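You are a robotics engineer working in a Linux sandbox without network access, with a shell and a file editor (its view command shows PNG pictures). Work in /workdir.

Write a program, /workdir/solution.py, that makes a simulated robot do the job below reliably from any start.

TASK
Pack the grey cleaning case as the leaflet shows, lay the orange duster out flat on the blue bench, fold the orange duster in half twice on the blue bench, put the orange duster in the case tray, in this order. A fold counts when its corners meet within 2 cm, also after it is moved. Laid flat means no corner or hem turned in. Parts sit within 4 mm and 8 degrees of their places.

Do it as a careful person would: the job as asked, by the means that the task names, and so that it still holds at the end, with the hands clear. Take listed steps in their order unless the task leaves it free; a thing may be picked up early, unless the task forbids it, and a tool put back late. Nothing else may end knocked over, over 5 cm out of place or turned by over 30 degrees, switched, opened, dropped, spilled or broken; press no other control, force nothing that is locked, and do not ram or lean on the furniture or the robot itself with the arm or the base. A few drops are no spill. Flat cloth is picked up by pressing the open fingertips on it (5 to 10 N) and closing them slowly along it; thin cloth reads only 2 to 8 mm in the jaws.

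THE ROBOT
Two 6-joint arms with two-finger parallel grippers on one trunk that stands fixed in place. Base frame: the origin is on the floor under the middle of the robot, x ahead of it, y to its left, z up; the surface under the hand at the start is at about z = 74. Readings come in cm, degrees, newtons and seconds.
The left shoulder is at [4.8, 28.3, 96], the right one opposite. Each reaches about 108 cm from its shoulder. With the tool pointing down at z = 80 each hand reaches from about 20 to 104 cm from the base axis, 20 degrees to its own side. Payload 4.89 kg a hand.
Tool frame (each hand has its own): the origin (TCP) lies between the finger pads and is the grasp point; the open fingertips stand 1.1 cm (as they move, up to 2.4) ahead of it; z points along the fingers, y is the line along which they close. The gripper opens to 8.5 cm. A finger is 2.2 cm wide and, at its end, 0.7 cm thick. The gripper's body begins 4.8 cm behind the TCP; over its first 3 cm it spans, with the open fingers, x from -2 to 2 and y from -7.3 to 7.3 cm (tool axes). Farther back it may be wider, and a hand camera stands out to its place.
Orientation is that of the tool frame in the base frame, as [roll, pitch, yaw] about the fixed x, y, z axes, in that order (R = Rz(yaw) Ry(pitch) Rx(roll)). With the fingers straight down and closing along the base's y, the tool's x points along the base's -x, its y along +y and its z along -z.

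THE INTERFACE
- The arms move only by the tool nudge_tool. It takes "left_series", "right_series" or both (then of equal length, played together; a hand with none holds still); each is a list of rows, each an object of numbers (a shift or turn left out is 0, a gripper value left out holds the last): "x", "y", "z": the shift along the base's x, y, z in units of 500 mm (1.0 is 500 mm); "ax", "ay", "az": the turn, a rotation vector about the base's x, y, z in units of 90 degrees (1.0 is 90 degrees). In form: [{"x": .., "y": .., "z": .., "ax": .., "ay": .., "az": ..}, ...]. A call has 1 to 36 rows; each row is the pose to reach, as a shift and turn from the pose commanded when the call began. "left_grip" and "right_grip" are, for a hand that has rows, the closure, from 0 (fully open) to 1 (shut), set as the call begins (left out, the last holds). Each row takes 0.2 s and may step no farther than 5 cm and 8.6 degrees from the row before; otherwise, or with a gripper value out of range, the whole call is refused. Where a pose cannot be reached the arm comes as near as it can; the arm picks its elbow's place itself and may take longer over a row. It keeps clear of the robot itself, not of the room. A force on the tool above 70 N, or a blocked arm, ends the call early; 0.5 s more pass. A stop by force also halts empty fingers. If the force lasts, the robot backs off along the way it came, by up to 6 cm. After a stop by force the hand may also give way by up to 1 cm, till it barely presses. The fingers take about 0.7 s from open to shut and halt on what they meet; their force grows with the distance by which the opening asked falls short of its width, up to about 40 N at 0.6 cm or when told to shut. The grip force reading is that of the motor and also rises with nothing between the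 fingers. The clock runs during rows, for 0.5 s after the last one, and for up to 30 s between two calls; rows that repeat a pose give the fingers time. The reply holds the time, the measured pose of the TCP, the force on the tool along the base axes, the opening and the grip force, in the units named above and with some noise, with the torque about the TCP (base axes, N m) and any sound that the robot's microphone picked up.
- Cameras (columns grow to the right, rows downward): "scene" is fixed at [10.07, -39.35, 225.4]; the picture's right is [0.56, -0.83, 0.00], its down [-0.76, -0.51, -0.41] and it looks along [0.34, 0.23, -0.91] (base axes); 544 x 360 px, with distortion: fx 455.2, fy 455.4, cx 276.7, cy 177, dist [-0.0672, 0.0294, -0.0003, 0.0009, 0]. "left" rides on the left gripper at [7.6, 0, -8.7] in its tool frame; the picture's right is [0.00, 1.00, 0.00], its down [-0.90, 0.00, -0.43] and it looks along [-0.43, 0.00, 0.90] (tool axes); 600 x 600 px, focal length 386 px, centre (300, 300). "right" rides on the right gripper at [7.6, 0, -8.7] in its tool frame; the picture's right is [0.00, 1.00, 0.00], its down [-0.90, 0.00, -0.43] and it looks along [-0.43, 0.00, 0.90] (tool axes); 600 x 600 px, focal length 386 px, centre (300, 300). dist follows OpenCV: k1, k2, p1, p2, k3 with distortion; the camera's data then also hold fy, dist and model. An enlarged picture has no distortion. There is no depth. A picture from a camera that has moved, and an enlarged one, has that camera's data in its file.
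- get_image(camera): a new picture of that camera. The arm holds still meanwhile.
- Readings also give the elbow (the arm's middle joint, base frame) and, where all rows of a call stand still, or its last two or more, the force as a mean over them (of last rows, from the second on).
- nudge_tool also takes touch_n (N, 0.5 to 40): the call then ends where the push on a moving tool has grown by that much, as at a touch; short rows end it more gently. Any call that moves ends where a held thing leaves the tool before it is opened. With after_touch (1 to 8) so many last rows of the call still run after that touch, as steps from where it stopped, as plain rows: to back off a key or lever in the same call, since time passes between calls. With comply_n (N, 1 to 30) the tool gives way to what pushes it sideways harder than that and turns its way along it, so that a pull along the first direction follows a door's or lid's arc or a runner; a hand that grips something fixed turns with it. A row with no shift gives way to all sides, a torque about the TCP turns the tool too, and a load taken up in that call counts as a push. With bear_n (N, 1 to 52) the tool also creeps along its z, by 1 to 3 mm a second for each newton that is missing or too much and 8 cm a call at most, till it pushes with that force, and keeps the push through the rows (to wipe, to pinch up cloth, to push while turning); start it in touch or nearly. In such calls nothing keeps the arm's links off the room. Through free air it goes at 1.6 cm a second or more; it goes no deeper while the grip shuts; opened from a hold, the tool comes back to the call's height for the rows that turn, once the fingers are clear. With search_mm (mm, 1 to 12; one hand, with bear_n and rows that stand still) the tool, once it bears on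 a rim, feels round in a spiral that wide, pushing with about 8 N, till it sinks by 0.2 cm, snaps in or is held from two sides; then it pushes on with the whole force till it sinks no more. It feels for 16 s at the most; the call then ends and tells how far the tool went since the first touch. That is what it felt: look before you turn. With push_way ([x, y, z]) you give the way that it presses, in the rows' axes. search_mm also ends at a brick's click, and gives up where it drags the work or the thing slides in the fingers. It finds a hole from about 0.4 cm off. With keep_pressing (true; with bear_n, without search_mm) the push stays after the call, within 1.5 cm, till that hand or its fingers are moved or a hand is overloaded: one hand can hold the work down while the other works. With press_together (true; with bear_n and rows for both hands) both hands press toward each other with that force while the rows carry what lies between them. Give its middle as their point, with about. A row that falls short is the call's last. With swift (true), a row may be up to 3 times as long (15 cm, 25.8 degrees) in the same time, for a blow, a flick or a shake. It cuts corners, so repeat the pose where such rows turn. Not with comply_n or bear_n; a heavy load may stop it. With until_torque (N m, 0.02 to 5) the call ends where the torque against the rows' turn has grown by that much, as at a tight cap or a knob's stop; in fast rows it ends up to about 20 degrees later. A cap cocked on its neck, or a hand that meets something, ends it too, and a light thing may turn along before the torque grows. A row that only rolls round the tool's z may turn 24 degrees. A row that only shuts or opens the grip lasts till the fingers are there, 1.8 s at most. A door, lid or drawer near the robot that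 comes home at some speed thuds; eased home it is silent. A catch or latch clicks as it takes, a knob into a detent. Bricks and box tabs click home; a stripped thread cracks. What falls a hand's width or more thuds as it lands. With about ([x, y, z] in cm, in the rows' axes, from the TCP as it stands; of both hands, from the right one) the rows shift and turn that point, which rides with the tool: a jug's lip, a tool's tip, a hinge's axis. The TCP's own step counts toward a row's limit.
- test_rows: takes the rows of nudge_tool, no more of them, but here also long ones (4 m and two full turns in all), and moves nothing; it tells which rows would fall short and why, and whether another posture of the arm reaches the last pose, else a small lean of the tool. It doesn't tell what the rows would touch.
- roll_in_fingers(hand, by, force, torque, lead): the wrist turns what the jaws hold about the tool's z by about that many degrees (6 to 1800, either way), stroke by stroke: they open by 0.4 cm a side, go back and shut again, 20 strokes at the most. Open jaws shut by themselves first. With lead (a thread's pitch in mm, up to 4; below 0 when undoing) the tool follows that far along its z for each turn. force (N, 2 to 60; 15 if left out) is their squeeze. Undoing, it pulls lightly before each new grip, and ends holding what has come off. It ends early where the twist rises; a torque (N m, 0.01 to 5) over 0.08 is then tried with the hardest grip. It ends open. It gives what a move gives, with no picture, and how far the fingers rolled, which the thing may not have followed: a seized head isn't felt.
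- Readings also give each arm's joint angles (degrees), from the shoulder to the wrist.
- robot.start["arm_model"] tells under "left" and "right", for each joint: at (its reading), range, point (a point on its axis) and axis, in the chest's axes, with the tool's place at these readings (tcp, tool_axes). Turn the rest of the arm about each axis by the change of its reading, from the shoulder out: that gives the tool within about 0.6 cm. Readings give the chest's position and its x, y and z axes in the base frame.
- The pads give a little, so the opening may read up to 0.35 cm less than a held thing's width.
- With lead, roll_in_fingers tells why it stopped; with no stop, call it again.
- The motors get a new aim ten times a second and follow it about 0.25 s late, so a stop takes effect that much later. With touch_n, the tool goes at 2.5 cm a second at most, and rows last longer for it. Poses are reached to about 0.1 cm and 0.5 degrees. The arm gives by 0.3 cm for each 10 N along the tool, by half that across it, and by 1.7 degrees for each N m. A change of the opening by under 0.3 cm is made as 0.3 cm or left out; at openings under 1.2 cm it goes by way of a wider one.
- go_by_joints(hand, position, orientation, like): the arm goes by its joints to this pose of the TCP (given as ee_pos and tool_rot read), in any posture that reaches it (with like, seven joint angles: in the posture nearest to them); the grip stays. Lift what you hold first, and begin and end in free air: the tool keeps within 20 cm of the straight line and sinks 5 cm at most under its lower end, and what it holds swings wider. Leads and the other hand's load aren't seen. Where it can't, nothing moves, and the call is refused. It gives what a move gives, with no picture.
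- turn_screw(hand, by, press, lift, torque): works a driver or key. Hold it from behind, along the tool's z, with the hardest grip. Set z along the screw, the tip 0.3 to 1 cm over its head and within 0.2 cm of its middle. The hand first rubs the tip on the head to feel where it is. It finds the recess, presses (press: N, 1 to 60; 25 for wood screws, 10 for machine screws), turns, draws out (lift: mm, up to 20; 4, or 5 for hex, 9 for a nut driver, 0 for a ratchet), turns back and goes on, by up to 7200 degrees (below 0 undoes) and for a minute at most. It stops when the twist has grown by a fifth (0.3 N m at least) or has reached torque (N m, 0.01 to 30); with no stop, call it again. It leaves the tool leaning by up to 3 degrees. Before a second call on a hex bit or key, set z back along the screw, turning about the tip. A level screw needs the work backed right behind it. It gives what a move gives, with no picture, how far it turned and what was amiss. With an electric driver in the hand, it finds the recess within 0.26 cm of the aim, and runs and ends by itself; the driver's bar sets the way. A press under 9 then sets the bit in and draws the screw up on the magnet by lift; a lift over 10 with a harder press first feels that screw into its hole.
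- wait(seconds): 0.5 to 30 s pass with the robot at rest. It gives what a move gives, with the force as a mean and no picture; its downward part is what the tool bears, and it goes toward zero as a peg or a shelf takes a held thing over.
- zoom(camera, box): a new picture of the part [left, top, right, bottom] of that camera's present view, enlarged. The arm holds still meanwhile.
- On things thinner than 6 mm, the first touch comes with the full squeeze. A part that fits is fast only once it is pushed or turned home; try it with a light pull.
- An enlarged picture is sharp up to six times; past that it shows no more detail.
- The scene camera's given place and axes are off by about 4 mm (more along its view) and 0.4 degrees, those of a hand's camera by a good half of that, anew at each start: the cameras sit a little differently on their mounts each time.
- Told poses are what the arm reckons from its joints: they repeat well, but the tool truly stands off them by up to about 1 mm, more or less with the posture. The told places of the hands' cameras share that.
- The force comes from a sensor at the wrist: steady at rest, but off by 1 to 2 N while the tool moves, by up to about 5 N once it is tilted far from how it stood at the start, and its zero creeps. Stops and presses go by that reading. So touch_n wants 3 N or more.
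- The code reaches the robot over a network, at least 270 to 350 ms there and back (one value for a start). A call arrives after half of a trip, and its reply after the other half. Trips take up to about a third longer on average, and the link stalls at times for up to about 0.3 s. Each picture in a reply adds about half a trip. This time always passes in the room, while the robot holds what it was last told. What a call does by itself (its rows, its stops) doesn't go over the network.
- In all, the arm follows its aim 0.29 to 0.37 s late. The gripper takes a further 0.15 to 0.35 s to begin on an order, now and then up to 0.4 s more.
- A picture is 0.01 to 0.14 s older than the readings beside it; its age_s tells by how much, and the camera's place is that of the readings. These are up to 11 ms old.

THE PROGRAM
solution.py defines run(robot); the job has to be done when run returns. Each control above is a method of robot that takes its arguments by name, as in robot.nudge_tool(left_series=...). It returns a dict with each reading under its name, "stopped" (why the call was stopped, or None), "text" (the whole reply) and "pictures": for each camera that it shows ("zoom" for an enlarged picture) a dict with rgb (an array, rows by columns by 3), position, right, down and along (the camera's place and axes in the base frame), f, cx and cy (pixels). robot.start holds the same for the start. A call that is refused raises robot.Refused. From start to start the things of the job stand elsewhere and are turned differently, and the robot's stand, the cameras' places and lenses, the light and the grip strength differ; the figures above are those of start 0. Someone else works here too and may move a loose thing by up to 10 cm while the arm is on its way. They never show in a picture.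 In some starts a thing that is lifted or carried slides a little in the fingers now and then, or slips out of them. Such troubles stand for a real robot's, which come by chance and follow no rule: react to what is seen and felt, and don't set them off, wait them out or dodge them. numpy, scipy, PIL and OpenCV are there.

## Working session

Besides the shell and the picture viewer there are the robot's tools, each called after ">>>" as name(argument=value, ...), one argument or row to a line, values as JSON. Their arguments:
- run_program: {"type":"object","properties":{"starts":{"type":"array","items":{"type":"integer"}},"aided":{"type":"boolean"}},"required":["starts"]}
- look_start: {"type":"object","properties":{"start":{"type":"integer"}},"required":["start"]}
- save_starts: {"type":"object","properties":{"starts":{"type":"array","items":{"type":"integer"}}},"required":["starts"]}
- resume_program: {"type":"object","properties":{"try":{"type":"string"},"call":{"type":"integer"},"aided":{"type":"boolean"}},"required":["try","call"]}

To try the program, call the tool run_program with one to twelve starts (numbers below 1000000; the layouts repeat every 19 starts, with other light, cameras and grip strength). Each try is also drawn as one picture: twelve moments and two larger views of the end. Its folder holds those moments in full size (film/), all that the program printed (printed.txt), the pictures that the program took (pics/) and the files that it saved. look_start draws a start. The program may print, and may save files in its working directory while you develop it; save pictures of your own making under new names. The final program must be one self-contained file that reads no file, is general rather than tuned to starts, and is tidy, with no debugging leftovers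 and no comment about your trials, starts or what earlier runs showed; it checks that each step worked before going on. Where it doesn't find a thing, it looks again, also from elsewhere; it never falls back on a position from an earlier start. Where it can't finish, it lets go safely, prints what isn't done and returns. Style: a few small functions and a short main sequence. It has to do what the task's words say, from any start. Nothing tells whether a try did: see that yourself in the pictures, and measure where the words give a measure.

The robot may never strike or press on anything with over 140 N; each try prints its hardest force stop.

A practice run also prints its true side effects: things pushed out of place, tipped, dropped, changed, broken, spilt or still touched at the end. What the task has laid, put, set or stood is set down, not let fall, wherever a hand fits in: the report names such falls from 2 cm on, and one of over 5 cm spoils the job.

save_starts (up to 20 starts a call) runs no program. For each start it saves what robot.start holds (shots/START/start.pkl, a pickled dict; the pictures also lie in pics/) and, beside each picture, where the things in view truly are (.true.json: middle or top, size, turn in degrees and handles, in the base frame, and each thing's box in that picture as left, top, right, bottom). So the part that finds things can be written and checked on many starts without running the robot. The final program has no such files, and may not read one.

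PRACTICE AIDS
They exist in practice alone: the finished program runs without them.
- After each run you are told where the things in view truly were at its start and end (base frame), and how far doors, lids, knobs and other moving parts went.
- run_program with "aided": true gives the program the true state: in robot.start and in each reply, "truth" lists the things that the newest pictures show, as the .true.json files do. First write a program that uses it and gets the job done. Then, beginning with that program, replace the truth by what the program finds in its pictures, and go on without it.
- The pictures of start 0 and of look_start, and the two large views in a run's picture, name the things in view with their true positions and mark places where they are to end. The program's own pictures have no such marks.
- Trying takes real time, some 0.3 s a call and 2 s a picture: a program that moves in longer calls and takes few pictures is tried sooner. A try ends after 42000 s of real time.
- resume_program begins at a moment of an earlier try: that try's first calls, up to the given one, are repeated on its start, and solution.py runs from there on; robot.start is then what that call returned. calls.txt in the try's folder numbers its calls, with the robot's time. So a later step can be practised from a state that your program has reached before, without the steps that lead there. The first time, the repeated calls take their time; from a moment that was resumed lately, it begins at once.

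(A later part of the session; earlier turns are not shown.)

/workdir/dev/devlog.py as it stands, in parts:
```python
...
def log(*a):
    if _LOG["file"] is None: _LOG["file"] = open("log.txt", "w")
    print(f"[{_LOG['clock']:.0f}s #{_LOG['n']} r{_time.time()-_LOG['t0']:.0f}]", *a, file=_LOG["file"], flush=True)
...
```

>>> run_program(
  starts=[0,1,2,3,4,5,6,7,8,9,10,11],
  aided=true,
)

```text
start 0: the program ran to its end; ended at 513 s after 226 calls; force stops 0; side effects: none; picture: runs/080_start0/film.png
truly, at the start (base frame, cm): contact cleaner can middle [36.7, 38.3, 80.2], turned 99.0 degrees; swab tube middle [36.3, 12.9, 78.4], turned 127.0 degrees; polish jar middle [40.7, -2.4, 76.7], turned -133.0 degrees; dusting brush middle [48.4, 22.5, 74.8], turned -128.0 degrees; spirit bottle middle [43.9, 13.0, 78.1], turned -72.0 degrees; dial oil vial middle [49.8, -7.9, 77.9], turned -105.0 degrees; orange duster middle [60.5, 20.9, 75.8], its own corners [[56.3, 20.9, 74.1], [57.4, 9.4, 74.7], [54.6, 17.8, 76.2], [69.0, 28.7, 74.1]], 22% lying open; blue bench top [69.8, -13.5, 74.0], turned -90.0 degrees; case tray top [49.7, -44.0, 74.4], turned -90.0 degrees; grey cleaning case middle [53.3, -44.0, 75.8], turned -90.0 degrees; leaflet middle [87.8, -42.9, 87.3], turned -101.0 degrees
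truly, at the end (base frame, cm): contact cleaner can middle [63.7, -34.4, 80.8], turned -155.0 degrees; swab tube middle [63.5, -38.9, 79.0], turned 164.0 degrees; polish jar middle [63.7, -43.3, 77.4], turned -133.0 degrees; dusting brush middle [63.6, -47.3, 80.7], turned -89.0 degrees; spirit bottle middle [63.6, -50.9, 78.7], turned -90.0 degrees; dial oil vial middle [63.6, -54.5, 78.5], turned 79.0 degrees; orange duster middle [60.5, 20.9, 75.8], its own corners [[56.3, 20.9, 74.1], [57.4, 9.4, 74.7], [54.6, 17.8, 76.2], [69.0, 28.7, 74.1]], 22% lying open; blue bench top [69.8, -13.5, 74.0], turned -90.0 degrees; case tray top [49.7, -44.0, 74.4], turned -90.0 degrees; grey cleaning case middle [53.3, -44.0, 75.8], turned -90.0 degrees; leaflet middle [87.8, -42.9, 87.3], turned -101.0 degrees
packed

start 1: the program ran to its end; ended at 640 s after 303 calls; force stops 0; side effects: none; picture: runs/080_start1/film.png
truly, at the start (base frame, cm): contact cleaner can middle [49.5, 24.0, 80.2], turned -93.0 degrees; swab tube middle [60.4, 14.9, 78.4], turned -42.0 degrees; polish jar middle [41.0, 25.6, 76.7], turned 8.0 degrees; dusting brush middle [50.6, 35.9, 74.8], turned -91.0 degrees; spirit bottle middle [42.7, 39.6, 78.1], turned -165.0 degrees; dial oil vial middle [40.6, 17.8, 77.9], turned -119.0 degrees; orange duster middle [66.6, 31.3, 76.0], its own corners [[61.9, 30.1, 74.1], [69.9, 23.9, 74.1], [62.1, 25.6, 79.4], [71.8, 44.1, 74.3]], 24% lying open; blue bench top [69.8, 1.5, 74.0], turned -90.0 degrees; case tray top [49.7, -29.0, 74.4], turned -90.0 degrees; grey cleaning case middle [53.3, -29.0, 75.8], turned -90.0 degrees; leaflet middle [86.7, -23.3, 87.3], turned -72.0 degrees
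truly, at the end (base frame, cm): contact cleaner can middle [63.8, -19.3, 80.8], turned -124.0 degrees; swab tube middle [63.8, -24.0, 79.0], turned 90.0 degrees; polish jar middle [63.8, -28.3, 77.4], turned 22.0 degrees; dusting brush middle [63.7, -32.4, 80.7], turned -90.0 degrees; spirit bottle middle [63.8, -36.0, 78.7], turned -27.0 degrees; dial oil vial middle [63.6, -39.6, 78.5], turned -56.0 degrees; orange duster middle [66.6, 31.3, 76.0], its own corners [[61.9, 30.1, 74.1], [69.9, 23.9, 74.1], [62.1, 25.6, 79.4], [71.8, 44.1, 74.3]], 24% lying open; blue bench top [69.8, 1.5, 74.0], turned -90.0 degrees; case tray top [49.8, -28.9, 74.4], turned -90.0 degrees; grey cleaning case middle [53.4, -29.0, 75.8], turned -90.0 degrees; leaflet middle [86.7, -23.3, 87.3], turned -72.0 degrees
packed

start 2: the program ran to its end; ended at 849 s after 441 calls; force stops 0; side effects: none; picture: runs/080_start2/film.png
truly, at the start (base frame, cm): contact cleaner can middle [41.8, 33.7, 80.2], turned -60.0 degrees; swab tube middle [52.1, 53.0, 78.4], turned 15.0 degrees; polish jar middle [61.9, 11.4, 76.7], turned 29.0 degrees; dusting brush middle [47.6, 27.3, 74.8], turned -87.0 degrees; spirit bottle middle [54.4, 41.4, 78.1], turned -16.0 degrees; dial oil vial middle [40.9, 16.1, 77.9], turned -107.0 degrees; orange duster middle [67.4, 33.2, 76.5], its own corners [[62.6, 30.2, 74.1], [68.0, 20.8, 74.1], [62.4, 31.6, 79.4], [72.1, 44.1, 74.1]], 20% lying open; blue bench top [69.8, 1.5, 74.0], turned -90.0 degrees; case tray top [49.7, -29.0, 74.4], turned -90.0 degrees; grey cleaning case middle [53.3, -29.0, 75.8], turned -90.0 degrees; leaflet middle [85.0, -32.8, 87.3], turned -89.0 degrees
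truly, at the end (base frame, cm): contact cleaner can middle [63.7, -19.4, 80.8], turned -105.0 degrees; swab tube middle [63.6, -24.1, 79.0], turned 140.0 degrees; polish jar middle [63.6, -28.3, 77.4], turned 30.0 degrees; dusting brush middle [55.8, -32.2, 76.8], turned -94.0 degrees; spirit bottle middle [54.4, 41.4, 78.1], turned -16.0 degrees; dial oil vial middle [40.9, 16.1, 77.9], turned -107.0 degrees; orange duster middle [67.4, 33.2, 76.5], its own corners [[62.6, 30.2, 74.1], [68.0, 20.8, 74.1], [62.4, 31.6, 79.4], [72.1, 44.1, 74.1]], 20% lying open; blue bench top [69.8, 1.5, 74.0], turned -90.0 degrees; case tray top [49.7, -29.0, 74.4], turned -90.0 degrees; grey cleaning case middle [53.3, -29.0, 75.8], turned -90.0 degrees
gave up the dusting brush is not packed

start 3: the program ran to its end; ended at 691 s after 301 calls; force stops 0; side effects: none; picture: runs/080_start3/film.png
truly, at the start (base frame, cm): contact cleaner can middle [49.1, 33.6, 80.2], turned -89.0 degrees; swab tube middle [44.9, 0.9, 78.4], turned 133.0 degrees; polish jar middle [57.0, 7.4, 76.7], turned 74.0 degrees; dusting brush middle [56.8, 24.8, 74.8], turned -117.0 degrees; spirit bottle middle [50.3, 40.6, 78.1], turned 8.0 degrees; dial oil vial middle [51.6, 16.1, 77.9], turned -91.0 degrees; orange duster middle [69.6, 23.5, 76.1], its own corners [[65.3, 21.3, 74.1], [71.4, 15.5, 74.1], [63.8, 23.5, 74.7], [72.0, 34.8, 74.1]], 23% lying open; blue bench top [74.8, -3.5, 74.0], turned -90.0 degrees; case tray top [54.7, -34.0, 74.4], turned -90.0 degrees; grey cleaning case middle [58.3, -34.0, 75.8], turned -90.0 degrees; leaflet middle [87.1, -39.0, 87.3], turned -87.0 degrees
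truly, at the end (base frame, cm): contact cleaner can middle [68.7, -24.5, 80.8], turned 49.0 degrees; swab tube middle [68.6, -29.2, 79.0], turned 124.0 degrees; polish jar middle [68.6, -33.4, 77.4], turned 74.0 degrees; dusting brush middle [68.6, -37.5, 80.7], turned 90.0 degrees; spirit bottle middle [68.7, -41.1, 78.7], turned 9.0 degrees; dial oil vial middle [68.6, -44.7, 78.5], turned -93.0 degrees; orange duster middle [69.6, 23.5, 76.1], its own corners [[65.3, 21.3, 74.1], [71.4, 15.5, 74.1], [63.8, 23.5, 74.7], [72.0, 34.8, 74.1]], 23% lying open; blue bench top [74.8, -3.5, 74.0], turned -90.0 degrees; case tray top [54.7, -34.1, 74.4], turned -90.0 degrees; grey cleaning case middle [58.3, -34.1, 75.8], turned -90.0 degrees; leaflet middle [87.1, -39.0, 87.3], turned -87.0 degrees
packed

start 4: the program ran to its end; ended at 336 s after 145 calls; force stops 0; side effects: none; picture: runs/080_start4/film.png
truly, at the start (base frame, cm): contact cleaner can middle [41.2, 48.8, 80.2], turned 16.0 degrees; swab tube middle [57.1, 14.3, 78.4], turned 71.0 degrees; polish jar middle [53.2, 8.3, 76.7], turned 114.0 degrees; dusting brush middle [52.2, 35.9, 74.8], turned -76.0 degrees; spirit bottle middle [44.1, 38.8, 78.1], turned 20.0 degrees; dial oil vial middle [54.1, 27.3, 77.9], turned -90.0 degrees; orange duster middle [65.6, 38.1, 76.1], its own corners [[61.2, 39.3, 74.1], [64.4, 28.3, 74.1], [59.3, 35.7, 76.6], [73.4, 48.2, 74.5]], 20% lying open; blue bench top [69.8, 1.5, 74.0], turned -90.0 degrees; case tray top [49.7, -29.0, 74.4], turned -90.0 degrees; grey cleaning case middle [53.3, -29.0, 75.8], turned -90.0 degrees; leaflet middle [79.4, -28.3, 87.3], turned -91.0 degrees
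truly, at the end (base frame, cm): contact cleaner can middle [65.9, -13.3, 82.4], turned -127.0 degrees; swab tube middle [57.1, 14.3, 78.4], turned 71.0 degrees; polish jar middle [53.2, 8.3, 76.7], turned 114.0 degrees; dusting brush middle [52.2, 35.9, 74.8], turned -76.0 degrees; spirit bottle middle [44.1, 38.8, 78.1], turned 20.0 degrees; dial oil vial middle [54.1, 27.3, 77.9], turned -90.0 degrees; orange duster middle [65.6, 38.1, 76.1], its own corners [[61.2, 39.3, 74.1], [64.4, 28.3, 74.1], [59.3, 35.7, 76.6], [73.4, 48.2, 74.5]], 20% lying open; blue bench top [69.8, 1.5, 74.0], turned -90.0 degrees; case tray top [51.4, -25.7, 74.4], turned -88.0 degrees
gave up the contact cleaner can is not in sight

start 5: the program ran to its end; ended at 1319 s after 615 calls; force stops 0; side effects: none; picture: runs/080_start5/film.png
truly, at the start (base frame, cm): contact cleaner can middle [65.4, 51.2, 80.2], turned 158.0 degrees; swab tube middle [65.3, 19.1, 78.4], turned 90.0 degrees; polish jar middle [48.8, 25.1, 76.7], turned 86.0 degrees; dusting brush middle [54.9, 38.2, 74.8], turned -110.0 degrees; spirit bottle middle [63.1, 9.5, 78.1], turned -180.0 degrees; dial oil vial middle [65.3, 24.9, 77.9], turned -127.0 degrees; orange duster middle [72.8, 34.3, 76.2], its own corners [[67.3, 34.0, 74.1], [72.2, 23.7, 74.1], [67.5, 34.7, 78.0], [78.5, 45.2, 74.1]], 20% lying open; blue bench top [79.8, 1.5, 74.0], turned -90.0 degrees; case tray top [59.7, -29.0, 74.4], turned -90.0 degrees; grey cleaning case middle [63.3, -29.0, 75.8], turned -90.0 degrees; leaflet middle [92.7, -29.9, 87.3], turned -95.0 degrees
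truly, at the end (base frame, cm): contact cleaner can middle [73.6, -19.3, 80.8], turned 157.0 degrees; swab tube middle [73.5, -23.8, 79.0], turned 56.0 degrees; polish jar middle [73.5, -28.1, 77.4], turned 145.0 degrees; dusting brush middle [73.3, -32.3, 80.7], turned -91.0 degrees; spirit bottle middle [73.3, -35.8, 78.7], turned -136.0 degrees; dial oil vial middle [73.2, -39.5, 78.5], turned -110.0 degrees; orange duster middle [72.8, 34.3, 76.2], its own corners [[67.3, 34.0, 74.1], [72.2, 23.7, 74.1], [67.5, 34.7, 78.0], [78.5, 45.2, 74.1]], 20% lying open; blue bench top [79.8, 1.5, 74.0], turned -90.0 degrees; case tray top [59.4, -28.7, 74.4], turned -91.0 degrees; grey cleaning case middle [63.0, -28.7, 75.8], turned -91.0 degrees; leaflet middle [92.7, -29.9, 87.3], turned -95.0 degrees
packed

start 6: the program ran to its end; ended at 856 s after 392 calls; force stops 0; side effects: none; picture: runs/080_start6/film.png
truly, at the start (base frame, cm): contact cleaner can middle [70.4, 41.8, 80.2], turned 47.0 degrees; swab tube middle [66.6, 11.9, 78.4], turned 165.0 degrees; polish jar middle [56.5, 39.6, 76.7], turned -58.0 degrees; dusting brush middle [69.3, 27.7, 74.8], turned -85.0 degrees; spirit bottle middle [58.3, 20.2, 78.1], turned -130.0 degrees; dial oil vial middle [63.1, 1.7, 77.9], turned -122.0 degrees; orange duster middle [79.5, 34.2, 76.2], its own corners [[73.8, 33.9, 74.1], [78.8, 23.9, 74.1], [74.2, 30.8, 76.8], [86.4, 45.2, 74.1]], 23% lying open; blue bench top [84.8, -3.5, 74.0], turned -90.0 degrees; case tray top [64.7, -34.0, 74.4], turned -90.0 degrees; grey cleaning case middle [68.3, -34.0, 75.8], turned -90.0 degrees
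truly, at the end (base frame, cm): contact cleaner can middle [78.6, -24.4, 80.8], turned 91.0 degrees; swab tube middle [78.7, -29.0, 79.0], turned 165.0 degrees; polish jar middle [72.0, -33.2, 77.2], turned -56.0 degrees; dusting brush middle [69.3, 27.7, 74.8], turned -85.0 degrees; spirit bottle middle [58.3, 20.2, 78.1], turned -130.0 degrees; dial oil vial middle [63.1, 1.7, 77.9], turned -122.0 degrees; orange duster middle [79.5, 34.2, 76.2], its own corners [[73.8, 33.9, 74.1], [78.8, 23.9, 74.1], [74.2, 30.8, 76.8], [86.4, 45.2, 74.1]], 23% lying open; blue bench top [84.8, -3.5, 74.0], turned -90.0 degrees; case tray top [64.7, -34.0, 74.4], turned -90.0 degrees
gave up the polish jar is not packed

start 7: the program ran to its end; ended at 799 s after 394 calls; force stops 0; side effects: none; picture: runs/080_start7/film.png
truly, at the start (base frame, cm): contact cleaner can middle [44.6, 37.1, 80.2], turned 149.0 degrees; swab tube middle [46.9, 2.7, 78.4], turned -166.0 degrees; polish jar middle [62.2, 43.2, 76.7], turned -166.0 degrees; dusting brush middle [54.9, 20.3, 74.8], turned -118.0 degrees; spirit bottle middle [54.6, 6.5, 78.1], turned 24.0 degrees; dial oil vial middle [46.7, 14.8, 77.9], turned -79.0 degrees; orange duster middle [64.7, 29.7, 75.8], its own corners [[59.8, 30.9, 74.1], [63.5, 21.6, 74.1], [65.0, 20.3, 76.6], [71.5, 43.4, 74.1]], 26% lying open; blue bench top [74.8, -3.5, 74.0], turned -90.0 degrees; case tray top [54.7, -34.0, 74.4], turned -90.0 degrees; grey cleaning case middle [58.3, -34.0, 75.8], turned -90.0 degrees; leaflet middle [88.5, -29.1, 87.3], turned -94.0 degrees
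truly, at the end (base frame, cm): contact cleaner can middle [68.7, -24.3, 80.8], turned -91.0 degrees; swab tube middle [68.7, -29.0, 79.0], turned -64.0 degrees; polish jar middle [62.0, -32.2, 77.2], turned -137.0 degrees; dusting brush middle [54.9, 20.3, 74.8], turned -118.0 degrees; spirit bottle middle [54.6, 6.5, 78.1], turned 24.0 degrees; dial oil vial middle [46.7, 14.8, 77.9], turned -79.0 degrees; orange duster middle [64.7, 29.7, 75.8], its own corners [[59.8, 30.9, 74.1], [63.5, 21.6, 74.1], [65.0, 20.3, 76.6], [71.5, 43.4, 74.1]], 26% lying open; blue bench top [74.8, -3.5, 74.0], turned -90.0 degrees; case tray top [54.7, -34.0, 74.4], turned -90.0 degrees; grey cleaning case middle [58.3, -34.0, 75.8], turned -90.0 degrees
gave up the polish jar is not packed

start 8: the program ran to its end; ended at 795 s after 350 calls; force stops 0; side effects: none; picture: runs/080_start8/film.png
truly, at the start (base frame, cm): contact cleaner can middle [57.0, 30.1, 80.2], turned 4.0 degrees; swab tube middle [57.6, 1.8, 78.4], turned -130.0 degrees; polish jar middle [56.9, 40.9, 76.7], turned 18.0 degrees; dusting brush middle [65.6, 30.0, 74.8], turned -78.0 degrees; spirit bottle middle [71.0, 39.5, 78.1], turned 9.0 degrees; dial oil vial middle [58.2, -4.0, 77.9], turned -83.0 degrees; orange duster middle [79.9, 22.9, 75.6], its own corners [[75.7, 23.4, 74.1], [78.6, 13.8, 74.1], [72.0, 23.4, 74.1], [89.0, 33.4, 74.1]], 23% lying open; blue bench top [84.8, -8.5, 74.0], turned -90.0 degrees; case tray top [64.7, -39.0, 74.4], turned -90.0 degrees
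truly, at the end (base frame, cm): contact cleaner can middle [79.3, -26.2, 80.8], turned 128.0 degrees; swab tube middle [78.5, -30.7, 79.0], turned -140.0 degrees; polish jar middle [77.6, -35.0, 77.4], turned 8.0 degrees; dusting brush middle [76.9, -38.9, 80.7], turned 79.0 degrees; spirit bottle middle [76.4, -42.6, 78.7], turned 1.0 degrees; dial oil vial middle [75.7, -46.1, 78.5], turned -94.0 degrees; orange duster middle [79.9, 22.9, 75.6], its own corners [[75.7, 23.4, 74.1], [78.6, 13.8, 74.1], [72.0, 23.4, 74.1], [89.0, 33.4, 74.1]], 23% lying open; blue bench top [84.8, -8.5, 74.0], turned -90.0 degrees; case tray top [63.9, -33.2, 74.4], turned -100.0 degrees; grey cleaning case middle [67.5, -33.8, 75.8], turned -100.0 degrees; leaflet middle [97.4, -34.2, 87.3], turned -89.0 degrees
packed

start 9: the program ran to its end; ended at 155 s after 61 calls; force stops 0; side effects: none; picture: runs/080_start9/film.png
truly, at the start (base frame, cm): contact cleaner can middle [37.2, 42.9, 80.2], turned -151.0 degrees; swab tube middle [47.3, 30.1, 78.4], turned 97.0 degrees; polish jar middle [48.7, -7.9, 76.7], turned -124.0 degrees; dusting brush middle [36.9, 19.3, 74.8], turned -76.0 degrees; spirit bottle middle [40.2, 3.6, 78.1], turned 159.0 degrees; dial oil vial middle [36.3, -4.8, 77.9], turned -75.0 degrees; orange duster middle [63.4, 23.4, 75.8], its own corners [[58.1, 24.2, 74.1], [58.5, 13.0, 74.3], [62.9, 25.0, 76.2], [71.5, 34.2, 74.2]], 26% lying open; blue bench top [64.8, -8.5, 74.0], turned -90.0 degrees; case tray top [44.7, -39.0, 74.4], turned -90.0 degrees; grey cleaning case middle [48.3, -39.0, 75.8], turned -90.0 degrees; leaflet middle [79.0, -42.1, 87.3], turned -78.0 degrees
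truly, at the end (base frame, cm): contact cleaner can middle [65.6, -31.7, 76.3], turned -171.0 degrees; swab tube middle [47.3, 30.1, 78.4], turned 97.0 degrees; polish jar middle [48.7, -7.9, 76.7], turned -124.0 degrees; dusting brush middle [36.9, 19.3, 74.8], turned -76.0 degrees; spirit bottle middle [40.2, 3.6, 78.1], turned 159.0 degrees; dial oil vial middle [36.3, -4.8, 77.9], turned -75.0 degrees; orange duster middle [63.4, 23.4, 75.8], its own corners [[58.1, 24.2, 74.1], [58.5, 13.0, 74.3], [62.9, 25.0, 76.2], [71.5, 34.2, 74.2]], 26% lying open; blue bench top [64.8, -8.5, 74.0], turned -90.0 degrees; case tray top [44.7, -39.0, 74.4], turned -90.0 degrees
gave up the contact cleaner can is not in sight

start 10: the program ran to its end; ended at 744 s after 310 calls; force stops 0; side effects: none; picture: runs/080_start10/film.png
truly, at the start (base frame, cm): contact cleaner can middle [56.8, 49.0, 80.2], turned 7.0 degrees; swab tube middle [69.9, 5.6, 78.4], turned -34.0 degrees; polish jar middle [63.2, 19.3, 76.7], turned -94.0 degrees; dusting brush middle [61.7, 30.0, 74.8], turned -69.0 degrees; spirit bottle middle [49.0, 36.6, 78.1], turned 24.0 degrees; dial oil vial middle [62.4, 13.0, 77.9], turned -126.0 degrees; orange duster middle [75.5, 38.8, 75.8], its own corners [[70.4, 38.0, 74.1], [75.0, 27.7, 74.1], [69.8, 33.9, 75.5], [83.6, 49.5, 74.7]], 26% lying open; blue bench top [79.8, 1.5, 74.0], turned -90.0 degrees; case tray top [59.7, -29.0, 74.4], turned -90.0 degrees; grey cleaning case middle [63.3, -29.0, 75.8], turned -90.0 degrees; leaflet middle [92.5, -30.9, 87.3], turned -100.0 degrees
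truly, at the end (base frame, cm): contact cleaner can middle [73.7, -19.3, 80.8], turned 12.0 degrees; swab tube middle [73.7, -23.9, 79.0], turned -3.0 degrees; polish jar middle [73.7, -28.2, 77.4], turned -34.0 degrees; dusting brush middle [73.7, -32.2, 80.7], turned 90.0 degrees; spirit bottle middle [73.6, -35.9, 78.7], turned 10.0 degrees; dial oil vial middle [73.7, -39.6, 78.5], turned -125.0 degrees; orange duster middle [75.5, 38.8, 75.8], its own corners [[70.4, 38.0, 74.1], [75.0, 27.7, 74.1], [69.8, 33.9, 75.5], [83.6, 49.5, 74.7]], 26% lying open; blue bench top [79.8, 1.5, 74.0], turned -90.0 degrees; case tray top [59.7, -29.0, 74.4], turned -90.0 degrees; grey cleaning case middle [63.3, -29.0, 75.8], turned -90.0 degrees; leaflet middle [92.5, -30.9, 87.3], turned -100.0 degrees
packed

start 11: the program ran to its end; ended at 1771 s after 786 calls; force stops 0; side effects: none; picture: runs/080_start11/film.png
truly, at the start (base frame, cm): contact cleaner can middle [53.3, 28.5, 80.2], turned 115.0 degrees; swab tube middle [57.6, -3.9, 78.4], turned -156.0 degrees; polish jar middle [53.9, 8.9, 76.7], turned 18.0 degrees; dusting brush middle [62.6, 19.9, 74.8], turned -67.0 degrees; spirit bottle middle [69.9, 38.0, 78.1], turned 137.0 degrees; dial oil vial middle [56.1, -8.8, 77.9], turned -98.0 degrees; orange duster middle [75.5, 21.9, 76.3], its own corners [[70.4, 20.7, 74.1], [76.4, 11.8, 74.1], [75.9, 14.3, 79.2], [80.3, 35.0, 74.1]], 22% lying open; blue bench top [79.8, -13.5, 74.0], turned -90.0 degrees; case tray top [59.7, -44.0, 74.4], turned -90.0 degrees; grey cleaning case middle [63.3, -44.0, 75.8], turned -90.0 degrees; leaflet middle [94.7, -38.6, 87.3], turned -78.0 degrees
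truly, at the end (base frame, cm): contact cleaner can middle [76.2, -33.9, 80.8], turned -112.0 degrees; swab tube middle [77.2, -38.5, 79.0], turned -155.0 degrees; polish jar middle [77.9, -42.7, 77.4], turned 22.0 degrees; dusting brush middle [78.8, -46.7, 80.7], turned 101.0 degrees; spirit bottle middle [79.5, -50.2, 78.7], turned -135.0 degrees; dial oil vial middle [70.1, -37.8, 75.3], turned -169.0 degrees; orange duster middle [75.5, 21.9, 76.3], its own corners [[70.4, 20.7, 74.1], [76.4, 11.8, 74.1], [75.9, 14.3, 79.2], [80.3, 35.0, 74.1]], 22% lying open; blue bench top [79.8, -13.5, 74.0], turned -90.0 degrees; case tray top [64.5, -46.1, 74.4], turned -79.0 degrees
gave up the dial oil vial is not packed
```

```bash
cd /workdir; for s in 2 4 6 9; do echo "=== $s"; grep -v "find case\|gripped\|\] case \[" runs/080_start$s/log.txt | awk '/DROP/{f=1} f' | python3 -c "
import sys,re
cur=None;out=[]
L=[l.rstrip() for l in sys.stdin]
# keep from last DROP
i=max(k for k,l in enumerate(L) if 'DROP' in l)
name=L[i].split('DROP ')[1].split(' [')[0]
for l in L[i:]:
    if ' find ' in l and name not in l: continue
    if 'case moved' in l and max(abs(float(x)) for x in re.findall(r'-?\d+\.\d*',l.split('moved')[1])[:2])<1: continue
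    out.append(re.sub(r' r\d+\]',']',l).replace(name,'')[:140])
print('\n'.join(out[:34]))
"; done
```

```text
=== 2
[300s #132] DROP  [ 3.5 -3.3]
[302s #133] FAILED: dropped on purpose 3.19 2.28
[316s #141] find  0.55 [ 55.8 -31.8  77.1   0.9  -0.2   0.3]
[326s #146] find  0.51 [ 55.6 -32.7  77.1   0.9  -0.    0.3]
[326s #146] loose 0.55 [ 55.6 -32.7  77.1   1.   -0.    0.3]
[326s #146]   INSPECT err [-0.2 -0.5  0.3] local [ 2.6 -3.1  2.8] [ 0.9 -0.   0.3]
[326s #146] grasp left None
[329s #148] close look  0.22 [ 55.68 -32.5   77.07  -5.25] [np.float64(0.14)]
[329s #148] FAILED: the  is not where it was thought to be 8.47 8.51
[342s #156] find  0.70 [ 55.8 -32.3  77.1   0.9  -0.    0.3]
[353s #161] find  0.52 [ 55.7 -32.7  77.1   0.9  -0.    0.3]
[353s #161] loose 0.56 [ 55.7 -32.7  77.1   0.9  -0.    0.3]
[353s #161]   INSPECT err [-0.1 -0.5  0.3] local [ 2.6 -3.1  2.8] [ 0.9 -0.   0.3]
[353s #161] grasp left None
[356s #163] close look  0.22 [ 55.72 -32.49  77.07  -5.25] [np.float64(0.07)]
[356s #163] FAILED: the  is not where it was thought to be 8.47 8.51
[369s #171] find  0.70 [ 55.8 -32.3  77.1   0.9  -0.    0.3]
[380s #176] find  0.51 [ 55.7 -32.7  77.1   0.9  -0.    0.3]
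[380s #176] loose 0.55 [ 55.7 -32.7  77.1   1.   -0.1   0.3]
[380s #176]   INSPECT err [-0.1 -0.5  0.3] local [ 2.6 -3.1  2.8] [ 0.9 -0.   0.3]
[380s #176] grasp left None
[383s #178] close look  0.23 [ 55.68 -32.51  77.07  -5.25] [np.float64(0.17)]
[383s #178] FAILED: the  is not where it was thought to be 8.47 8.51
[396s #186] find  0.49 [ 63.6 -36.1  78.4  -0.   -1.    0. ]
[407s #191] find  0.54 [ 55.7 -32.8  77.1   0.9  -0.    0.3]
[407s #191] loose 0.59 [ 55.9 -32.8  76.5   0.9  -0.    0.4]
[407s #191]   INSPECT err [-0.1 -0.6  0.3] local [ 2.6 -3.1  2.8] [ 0.9 -0.   0.3]
[407s #191] grasp left None
[411s #193] close look  0.19 [ 55.74 -32.27  77.07  -8.06] [np.float64(0.15)]
[411s #193] FAILED: the  is not where it was thought to be 8.47 8.51
[424s #201] find  0.37 [ 65.  -32.9  78.4   0.5   0.9   0. ]
[430s #204] find  0.31 [ 56.3 -27.   80.5   0.    0.    1. ]
[435s #207] find  0.53 [ 55.8 -31.8  77.1   0.9  -0.2   0.3]
[448s #212] find  0.51 [ 55.6 -32.7  77.1   0.9  -0.    0.3]
=== 4
[87s #37] DROP  [3.3 9.8]
[90s #38] FAILED: dropped on purpose 8.51 5.24
[103s #46] find  0.53 [ 57.1 -27.5  76.6  -0.1  -1.    0. ]
[114s #51] find  0.52 [ 57.  -27.4  76.6  -0.   -1.    0. ]
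[114s #51] loose 0.52 [ 57.  -27.4  76.6   0.   -1.   -0. ]
[114s #51]   INSPECT err [ 0.1 -0.1 -0. ] local [3.7 1.7 2.7] [-0. -1.  0.]
[114s #51] grasp left None
[120s #53] drag [ 0.92 -0.07 -0.08] [-1.  0. -0.] 2.0
[134s #61] find  0.56 [ 56.5 -27.6  76.6   0.   -1.    0. ]
[144s #66] find  0.52 [ 56.5 -27.3  76.6  -0.   -1.    0. ]
[144s #66] loose 0.54 [ 56.5 -27.3  77.   -0.   -1.   -0. ]
[144s #66]   INSPECT err [ 0.  0. -0.] local [3.3 1.7 2.7] [-0. -1.  0.]
[144s #66] grasp left None
[151s #68] drag [ 0.94 -0.03 -0.11] [-1.  0. -0.] 2.0
[164s #76] find  0.57 [ 54.8 -27.5  76.6  -0.   -1.    0. ]
[175s #81] find  0.50 [ 54.9 -27.4  76.6  -0.   -1.    0. ]
[175s #81] loose 0.53 [ 54.9 -27.4  76.8  -0.   -1.    0.1]
[175s #81]   INSPECT err [-0.1 -0.1 -0. ] local [1.8 1.7 2.7] [-0. -1.  0.]
[175s #81] grasp left None
[182s #83] close look  0.63 [ 54.82 -27.44  76.65 -90.75] [np.float64(0.58)]
[192s #87] STOP stopped in row 5 (left hand): the held thing left the tool
[192s #87] FAILED: the  did not get where it was carried 0.0 8.49
[208s #95] find  0.68 [ 49.5 -26.8  76.6  -0.   -1.    0. ]
[219s #100] find  0.36 [ 49.6 -27.3  76.6  -0.   -1.    0. ]
[219s #100] loose 0.41 [ 49.6 -27.   75.4  -0.   -1.    0.2]
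[219s #100]   INSPECT err [-0.1 -0.5 -0. ] local [-3.5  2.2  2.7] [-0. -1.  0.]
[219s #100] grasp left (-90.00000000000001, 2.5)
[226s #102] close look  0.69 [ 49.78 -26.66  76.65 -89.81] [np.float64(0.55)]
[268s #118] lowered  [0.08 0.04 1.97] [0.7, 0.4, 0.9]
[273s #119] STOP stopped in row 3 (right hand): the held thing left the tool
[273s #119] searched [ 0.45 -0.15  2.02]
[273s #119] FAILED: the  did not go into its socket 6.12 1.77
[294s #129] case moved [1.6 3.2 2.2]
[304s #136] find  0.31 [ 64.2 -14.8  83.8   0.    0.    1. ]
=== 6
[239s #101] DROP  [3.3 0.9]
[242s #102] FAILED: dropped on purpose 8.5 4.93
[256s #110] find  0.67 [ 72.1 -33.2  77.2   0.    0.    1. ]
[266s #115] find  0.52 [ 72.1 -33.2  77.2   0.    0.    1. ]
[266s #115] loose 0.55 [ 72.1 -33.2  76.7  -0.   -0.    1. ]
[266s #115]   INSPECT err [ 0.1 -0.  -0. ] local [3.6 0.8 3.2] [0. 0. 1.]
[266s #115] grasp right (75, 0)
[272s #117] close look  0.28 [ 72.62 -34.44  77.15   0.  ] []
[272s #117] FAILED: the  is not where it was thought to be 8.5 8.5
[287s #125] find  0.32 [103.4 -66.6  76.8   0.    0.    1. ]
[293s #128] find  0.53 [ 72.2 -33.2  77.2   0.    0.    1. ]
[307s #133] find  0.52 [ 72.1 -33.2  77.2   0.    0.    1. ]
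[307s #133] loose 0.54 [ 72.1 -33.2  76.9  -0.   -0.1   1. ]
[307s #133]   INSPECT err [ 0.1 -0.  -0. ] local [3.6 0.8 3.2] [0. 0. 1.]
[307s #133] grasp right (75, 0)
[312s #135] close look  0.28 [ 72.6  -34.48  77.15   0.  ] []
[312s #135] FAILED: the  is not where it was thought to be 8.5 8.5
[327s #143] find  0.37 [103.8 -66.3  76.8   0.    0.    1. ]
[334s #146] find  0.53 [ 72.1 -33.3  77.2   0.    0.    1. ]
[348s #151] find  0.52 [ 72.1 -33.2  77.2   0.    0.    1. ]
[348s #151] loose 0.54 [ 72.1 -33.2  76.9  -0.   -0.1   1. ]
[348s #151]   INSPECT err [ 0.1 -0.  -0. ] local [3.6 0.8 3.2] [0. 0. 1.]
[348s #151] grasp right (75, 0)
[353s #153] close look  0.29 [ 72.4  -34.36  77.15   0.  ] []
[353s #153] FAILED: the  is not where it was thought to be 8.5 8.5
[368s #161] find  0.70 [ 72.2 -33.2  77.2   0.    0.    1. ]
[378s #166] find  0.53 [ 72.2 -33.2  77.2   0.    0.    1. ]
[378s #166] loose 0.54 [ 72.2 -33.2  76.9   0.   -0.    1. ]
[378s #166]   INSPECT err [ 0.2 -0.  -0. ] local [3.6 0.8 3.2] [0. 0. 1.]
[378s #166] grasp right (75, 0)
[384s #168] close look  0.29 [ 72.63 -34.64  77.15   0.  ] []
[384s #168] FAILED: the  is not where it was thought to be 8.5 8.5
[399s #176] find  0.70 [ 72.2 -33.2  77.2   0.    0.    1. ]
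[409s #181] find  0.53 [ 72.1 -33.4  77.2   0.    0.    1. ]
=== 9
[108s #43] DROP  [5.9 9.6]
[110s #44] FAILED: dropped on purpose 6.12 5.24
[124s #52] find  0.38 [ 65.7 -33.5  76.2  -0.1   1.    0. ]
[132s #55] find  0.37 [ 65.7 -33.5  76.2  -0.1   1.    0. ]
[141s #58] find  0.39 [ 65.9 -33.5  76.2  -0.2   1.    0. ]
[154s #61] find  0.37 [ 65.6 -31.5  76.2   0.1  -1.    0. ]
[154s #61] GAVE UP the  is not in sight
```

```bash
cd /workdir; cat > /tmp/pk.py <<'E'
import sys,re
L=[l.rstrip() for l in open(f'/workdir/runs/{sys.argv[1]}/log.txt')]
want=sys.argv[2]; n=int(sys.argv[3]) if len(sys.argv)>3 else 60
i=[k for k,l in enumerate(L) if 'DROP' in l and want in l][0]
name=L[i].split('DROP ')[1].split(' [')[0]; out=[]
for l in L[i:]:
    if re.search(r'find case|gripped|\] case \[|loose|grasp left None|on purpose',l): continue
    if ' find ' in l and name not in l: continue
    if 'case moved' in l and max(abs(float(x)) for x in re.findall(r'-?\d+\.\d*',l.split('moved')[1])[:2])<1: continue
    out.append(re.sub(r'^\[\d+s (#\d+) r\d+\]',r'\1',l).replace(name,'').replace('np.float64','').replace('  ',' ').replace('  ',' ')[:130])
    if 'seated' in l and float(l.split()[-1])>0.12: break
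print('\n'.join(out[:n]))
E
for s in 0 1 2 3 4 5 6 7 8 9 10 11; do python3 - <<E
import re
L=open('runs/080_start$s/log.txt').read().splitlines(); o=[]
for i,l in enumerate(L):
    if 'DROP' in l:
        name=l.split('DROP ')[1].split(' [')[0]; t=int(l[1:l.index('s')])
        e=[m for m in L[i:] if 'seated '+name in m and float(m.split()[-1])>0.12]
        o.append(f"{name.split()[-1]}:{int(e[0][1:e[0].index('s')])-t if e else 'X'}")
print($s,o)
E
done; python3 /tmp/pk.py 080_start7 jar 14; echo; python3 /tmp/pk.py 080_start11 vial 40
```

```text
0 ['tube:57', 'brush:71', 'bottle:57', 'vial:91']
1 ['tube:151', 'jar:66', 'brush:59', 'bottle:60', 'vial:68']
2 ['tube:77', 'brush:X']
3 ['tube:170', 'brush:159', 'vial:63']
4 ['can:X']
5 ['jar:179', 'brush:165', 'bottle:64', 'vial:565']
6 ['jar:X']
7 ['tube:65', 'jar:X']
8 ['jar:145', 'brush:148']
9 ['can:X']
10 ['tube:67', 'jar:130', 'brush:140', 'bottle:86']
11 ['can:129', 'jar:58', 'brush:584', 'bottle:68', 'vial:X']
#103 DROP [3.3 2. ]
#112 find 0.58 [ 62. -32.3 77.2 0. 0. 1. ]
#117 find 0.48 [ 62.1 -32.3 77.2 0. 0. 1. ]
#117 INSPECT err [ 0.1 -0.1 -0. ] local [3.6 1.8 3.2] [0. 0. 1.]
#117 grasp right (60, 0)
#119 close look 0.37 [ 63.08 -33.29 77.15 0. ] []
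#119 FAILED: the is not where it was thought to be 8.53 8.53
#127 find 0.34 [ 62. -32.3 77.2 0. 0. 1. ]
#130 find 0.52 [ 62. -32.4 77.2 0. 0. 1. ]
#135 find 0.48 [ 62.1 -32.3 77.2 0. 0. 1. ]
#135 INSPECT err [ 0.1 -0.1 -0. ] local [3.6 1.8 3.2] [0. 0. 1.]
#135 grasp right (60, 0)
#137 close look 0.38 [ 63.09 -33.27 77.15 0. ] []
#137 FAILED: the is not where it was thought to be 8.53 8.53

#495 DROP [ 3.3 13.4]
#504 find 0.81 [ 70.2 -38.1 75.2 0.2 -1. 0. ]
#509 find 0.53 [ 70.3 -37.9 75.2 0.1 -1. 0. ]
#509 INSPECT err [ 0.2 -0.1 -0. ] local [3.5 7.1 1.3] [ 0.1 -1. 0. ]
#511 drag [0.92 0.18 0.31] [-1. -0.1 0. ] 2.0
#519 find 0.77 [ 70.3 -38.1 75.2 0.2 -1. 0. ]
#524 find 0.52 [ 70.2 -37.8 75.2 0.2 -1. 0. ]
#524 INSPECT err [ 0.1 -0. -0. ] local [3.5 7.1 1.3] [ 0.2 -1. 0. ]
#526 drag [0.94 0.15 0.33] [-1. -0.2 0. ] 2.0
#534 find 0.77 [ 70.3 -38.1 75.2 0.2 -1. 0. ]
#539 find 0.53 [ 70.2 -37.9 75.2 0.2 -1. 0. ]
#539 INSPECT err [ 0.1 -0.1 -0. ] local [3.5 7.1 1.3] [ 0.2 -1. 0. ]
#541 drag [0.92 0.09 0.31] [-1. -0.2 0. ] 2.0
#549 find 0.80 [ 70.2 -38.2 75.2 0.2 -1. 0. ]
#554 find 0.52 [ 70.2 -37.9 75.2 0.2 -1. 0. ]
#554 INSPECT err [ 0.1 -0.1 -0. ] local [3.5 7.1 1.3] [ 0.2 -1. 0. ]
#556 drag [0.88 0.19 0.32] [-1. -0.2 0. ] 2.0
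#564 find 0.75 [ 70.3 -38. 75.2 0.2 -1. 0. ]
#569 find 0.52 [ 70.2 -37.9 75.2 0.2 -1. 0. ]
#569 INSPECT err [ 0.1 -0.1 -0. ] local [3.5 7.1 1.3] [ 0.2 -1. 0. ]
#571 drag [0.93 0.19 0.31] [-1. -0.2 0. ] 2.0
#579 find 0.80 [ 70.2 -38.1 75.2 0.2 -1. 0. ]
#584 find 0.52 [ 70.2 -37.9 75.2 0.2 -1. 0. ]
#584 INSPECT err [ 0.1 -0.1 -0. ] local [3.5 7.1 1.3] [ 0.2 -1. 0. ]
#586 drag [0.96 0.13 0.34] [-1. -0.2 0. ] 2.0
#594 find 0.76 [ 70.3 -38. 75.2 0.2 -1. 0. ]
#599 find 0.53 [ 70.2 -37.9 75.2 0.2 -1. 0. ]
#599 INSPECT err [ 0.1 -0.1 -0. ] local [3.5 7.1 1.3] [ 0.2 -1. 0. ]
#601 drag [0.87 0.16 0.35] [-1. -0.2 0. ] 2.0
#609 find 0.76 [ 70.3 -38. 75.2 0.2 -1. 0. ]
#614 find 0.52 [ 70.2 -37.9 75.2 0.2 -1. 0. ]
#614 INSPECT err [ 0.1 -0.1 -0. ] local [3.5 7.1 1.3] [ 0.2 -1. 0. ]
#616 drag [0.92 0.21 0.31] [-1. -0.2 0. ] 2.0
#624 find 0.76 [ 70.3 -38.1 75.2 0.2 -1. 0. ]
#629 find 0.53 [ 70.2 -37.9 75.2 0.2 -1. 0. ]
#629 INSPECT err [ 0.1 -0.1 -0. ] local [3.5 7.1 1.3] [ 0.2 -1. 0. ]
#631 drag [0.95 0.2 0.31] [-1. -0.2 0. ] 2.0
#639 find 0.77 [ 70.3 -38.1 75.2 0.2 -1. 0. ]
#644 find 0.53 [ 70.2 -37.9 75.2 0.2 -1. 0. ]
#644 INSPECT err [ 0.1 -0.1 -0. ] local [3.5 7.1 1.3] [ 0.2 -1. 0. ]
```

```bash
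cd /workdir; grep -n "^#51[0-3] " -A14 runs/080_start11/texts.txt | grep -v "left_\|joint\|elbow\|torque\|rot:\|chest" | cut -c1-330 | head -50; sed -n 510,514p runs/080_start11/calls.txt | cut -c1-200; python3 /tmp/pk.py 080_start5 vial 50;  python3 /tmp/pk.py 080_start11 brush 50
```

```text
7627:#510 clock: 1214.1
7636-right_ee_pos: [71.1, -37.73, 82.47]
7638-right_force: [1.1, -0.7, 0.4]
7640-right_finger_gap: 0.0
7641-right_gripper_force: 20.1
--
7647:#511 clock: 1216.8
7656-right_ee_pos: [71.18, -37.72, 78.81]
7658-right_force: [0.1, -0.1, 0.8]
7660-right_finger_gap: 0.0
7661-right_gripper_force: 20.3
--
7668:#512 clock: 1219.2
7677-right_ee_pos: [67.19, -38.42, 78.41]
7679-right_force: [0.7, 0.2, -0.4]
7681-right_finger_gap: 0.0
7682-right_gripper_force: 19.9
--
7688:#513 clock: 1221.5
7697-right_ee_pos: [67.13, -38.4, 99.0]
7699-right_force: [1.2, -1.1, 0.1]
7701-right_finger_gap: 0.0
7702-right_gripper_force: 20.3
510 1214.1 s nudge_tool
511 1216.8 s nudge_tool
512 1219.2 s nudge_tool
513 1221.5 s nudge_tool
514 1224.1 s nudge_tool
#315 DROP [ 3.3 -8.9]
#324 find 0.52 [ 66.5 -37.9 75.2 -0.5 0.9 0. ]
#329 find 0.58 [ 66.9 -38.1 78.3 0. 0. 1. ]
#329 INSPECT err [ 0.2 -0.3 0. ] local [ 3.6 -8.9 4.3] [0. 0. 1.]
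#329 grasp right (45, 0)
#331 close look 0.67 [ 67.31 -39.28 78.3 0. ] []
#333 FAILED: something is in the way at the 8.53 3.47
#341 find 0.59 [ 67.1 -38.4 78.3 0. 0. 1. ]
#346 find 0.60 [ 66.9 -38.1 78.3 0. 0. 1. ]
#346 INSPECT err [ 0.2 -0.3 0. ] local [ 3.6 -8.9 4.3] [0. 0. 1.]
#346 grasp right (45, 0)
#348 close look 0.69 [ 67.3 -39.28 78.3 0. ] []
#350 FAILED: something is in the way at the 8.53 3.54
#358 find 0.59 [ 66.9 -38.4 78.3 0. 0. 1. ]
#363 find 0.61 [ 66.8 -38.2 78.3 0. 0. 1. ]
#363 INSPECT err [ 0.1 -0.4 0. ] local [ 3.6 -8.9 4.3] [0. 0. 1.]
#363 grasp right (45, 0)
#365 close look 0.69 [ 67.28 -39.3 78.3 0. ] []
#367 FAILED: something is in the way at the 8.53 3.54
#375 find 0.37 [ 65.7 -34.9 78.3 0. 0. 1. ]
#378 find 0.37 [ 65.7 -34.9 78.3 0. 0. 1. ]
#381 find 0.55 [ 66.9 -38.5 78.3 0. 0. 1. ]
#386 find 0.60 [ 66.9 -38.1 78.3 0. 0. 1. ]
#386 INSPECT err [ 0.2 -0.3 0. ] local [ 3.6 -8.9 4.3] [0. 0. 1.]
#386 grasp right (45, 0)
#388 close look 0.69 [ 67.26 -39.3 78.3 0. ] []
#390 FAILED: something is in the way at the 8.53 3.47
#398 find 0.41 [ 65.7 -34.9 78.3 0. 0. 1. ]
#401 find 0.41 [ 65.7 -34.9 78.3 0. 0. 1. ]
#404 find 0.55 [ 66.9 -38.4 78.3 0. 0. 1. ]
#409 find 0.60 [ 66.9 -38.1 78.3 0. 0. 1. ]
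#409 INSPECT err [ 0.2 -0.3 0. ] local [ 3.6 -8.9 4.3] [0. 0. 1.]
#409 grasp right (45, 0)
#411 close look 0.69 [ 67.29 -39.27 78.3 0. ] []
#413 FAILED: something is in the way at the 8.53 3.47
#421 find 0.24 [ 85.9 -22. 74.8 0.5 -0.9 0. ]
#424 find 0.52 [ 66.9 -38.5 78.3 0. 0. 1. ]
#429 find 0.59 [ 66.9 -38.1 78.3 0. 0. 1. ]
#429 INSPECT err [ 0.2 -0.3 0. ] local [ 3.6 -8.9 4.3] [0. 0. 1.]
#429 grasp right (45, 0)
#431 close look 0.68 [ 67.32 -39.28 78.3 0. ] []
#433 FAILED: something is in the way at the 8.53 3.57
#441 find 0.23 [ 84.6 -20.4 77.9 0. 0. 1. ]
#444 find 0.52 [ 66.5 -37.9 75.2 -0.6 0.8 0. ]
#449 find 0.57 [ 66.9 -38.1 78.3 0. 0. 1. ]
#449 INSPECT err [ 0.2 -0.3 0. ] local [ 3.6 -8.9 4.3] [0. 0. 1.]
#449 grasp right (45, 0)
#451 close look 0.67 [ 67.28 -39.26 78.3 0. ] []
#453 FAILED: something is in the way at the 8.53 3.57
#461 find 0.51 [ 66.4 -37.8 75.2 -0.5 0.9 0. ]
#186 DROP [ 5.5 -3.3]
#195 find 0.20 [ 85.9 -30.8 74.8 -0.9 0.5 0. ]
#198 find 0.76 [ 80.6 -47.8 77.1 0.9 0. -0.4]
#200 close look 0.49 [ 80.86 -47.93 77.07 7.5 ] [(0.21)]
#215 find 0.84 [ 54.1 -21.3 74.8 0. -1. 0. ]
#215 grasp left (-88.50000000000001, 2.5)
#217 close look 0.67 [ 53.71 -20.81 74.8 -91.31] [(0.37)]
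#220 FAILED: the left hand missed the 0.0 8.52
#228 find 0.82 [ 62.6 -17.7 74.8 0.1 -1. 0. ]
#233 find 0.76 [ 62.6 -17.6 74.8 0.1 -1. 0. ]
#233 INSPECT err [ 0. -0. 0.2] local [-0.9 26.5 0.6] [ 0.1 -1. 0. ]
#233 grasp left (-84.50000000000003, 2.5)
#235 close look 0.62 [ 62.24 -17.18 74.8 -85.63] [(0.35)]
#252 lowered [-0.02 0.01 5.4 ] [0.5, -0.4, 0.2]
#253 STOP stopped in row 3 (right hand): it sank and bears again, or is held from two sides
#253 searched [-0.13 -0.06 2.94]
#258 case moved [ 4.4 -1.7 10.2]
#262 seated 0.00
#265 find 0.39 [ 79.3 -53.2 78.4 -0.5 0.9 0. ]
#268 find 0.40 [ 74.5 -47.6 80.5 0. 0. 1. ]
#271 find 0.46 [114.6 43.4 74.8 0. 1. 0. ]
#276 find 0.47 [114.8 43.4 74.8 0. 1. 0. ]
#276 INSPECT err [40.8 90.8 -5.7] local [ 5.7 -2.9 6.5] [0. 1. 0.]
#278 drag [-26.61 -12.43 33.43] [-1. 0. 0.] 2.0
#280 drag [-24.79 -11.37 30.93] [-1. 0. 0.] 1.65
#286 find 0.38 [ 79.2 -53.2 78.4 -0.5 0.9 0. ]
#289 find 0.40 [ 74.5 -47.5 80.5 0. 0. 1. ]
#292 find 0.47 [114.8 43.3 74.8 0. 1. 0. ]
#297 find 0.46 [114.8 43.4 74.8 0. 1. 0. ]
#297 INSPECT err [40.8 90.8 -5.7] local [ 5.7 -2.9 6.5] [0. 1. 0.]
#299 drag [-26.51 -12.34 33.47] [-1. 0. 0.] 2.0
#301 drag [-25.12 -11.56 31.55] [-1. 0. 0.] 1.65
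#307 find 0.37 [ 79.1 -53.2 78.4 -0.5 0.9 0. ]
#310 find 0.40 [ 74.3 -47.7 80.5 0. 0. 1. ]
#313 find 0.46 [114.7 43.4 74.8 0. 1. 0. ]
#318 find 0.46 [114.6 43.4 74.8 -0. 1. 0. ]
#318 INSPECT err [40.6 90.8 -5.7] local [ 5.7 -2.9 6.5] [-0. 1. 0.]
#320 drag [-26.3 -12.23 33.36] [-1. -0. 0.] 2.0
#322 drag [-24.36 -11.18 30.66] [-1. -0. 0.] 1.65
#328 find 0.38 [ 79.2 -53.1 78.4 -0.5 0.9 0. ]
#331 find 0.42 [ 74.4 -47.6 80.5 0. 0. 1. ]
#334 find 0.46 [114.8 43.4 74.8 -0. 1. 0. ]
#339 find 0.42 [114.7 43.4 74.8 0. 1. 0. ]
#339 INSPECT err [40.7 90.8 -5.7] local [ 5.7 -2.9 6.5] [0. 1. 0.]
#341 drag [-26.5 -12.37 33.47] [-1. 0. 0.] 2.0
#343 drag [-24.65 -11.33 30.85] [-1. 0. 0.] 1.65
#349 find 0.39 [ 79.2 -53.2 78.4 -0.5 0.9 0. ]
#352 find 0.42 [ 78.4 -48.3 78.4 0.2 -1. 0. ]
#355 find 0.43 [114.7 43.3 74.8 -0. 1. 0. ]
#360 find 0.46 [114.7 43.4 74.8 0. 1. 0. ]
```

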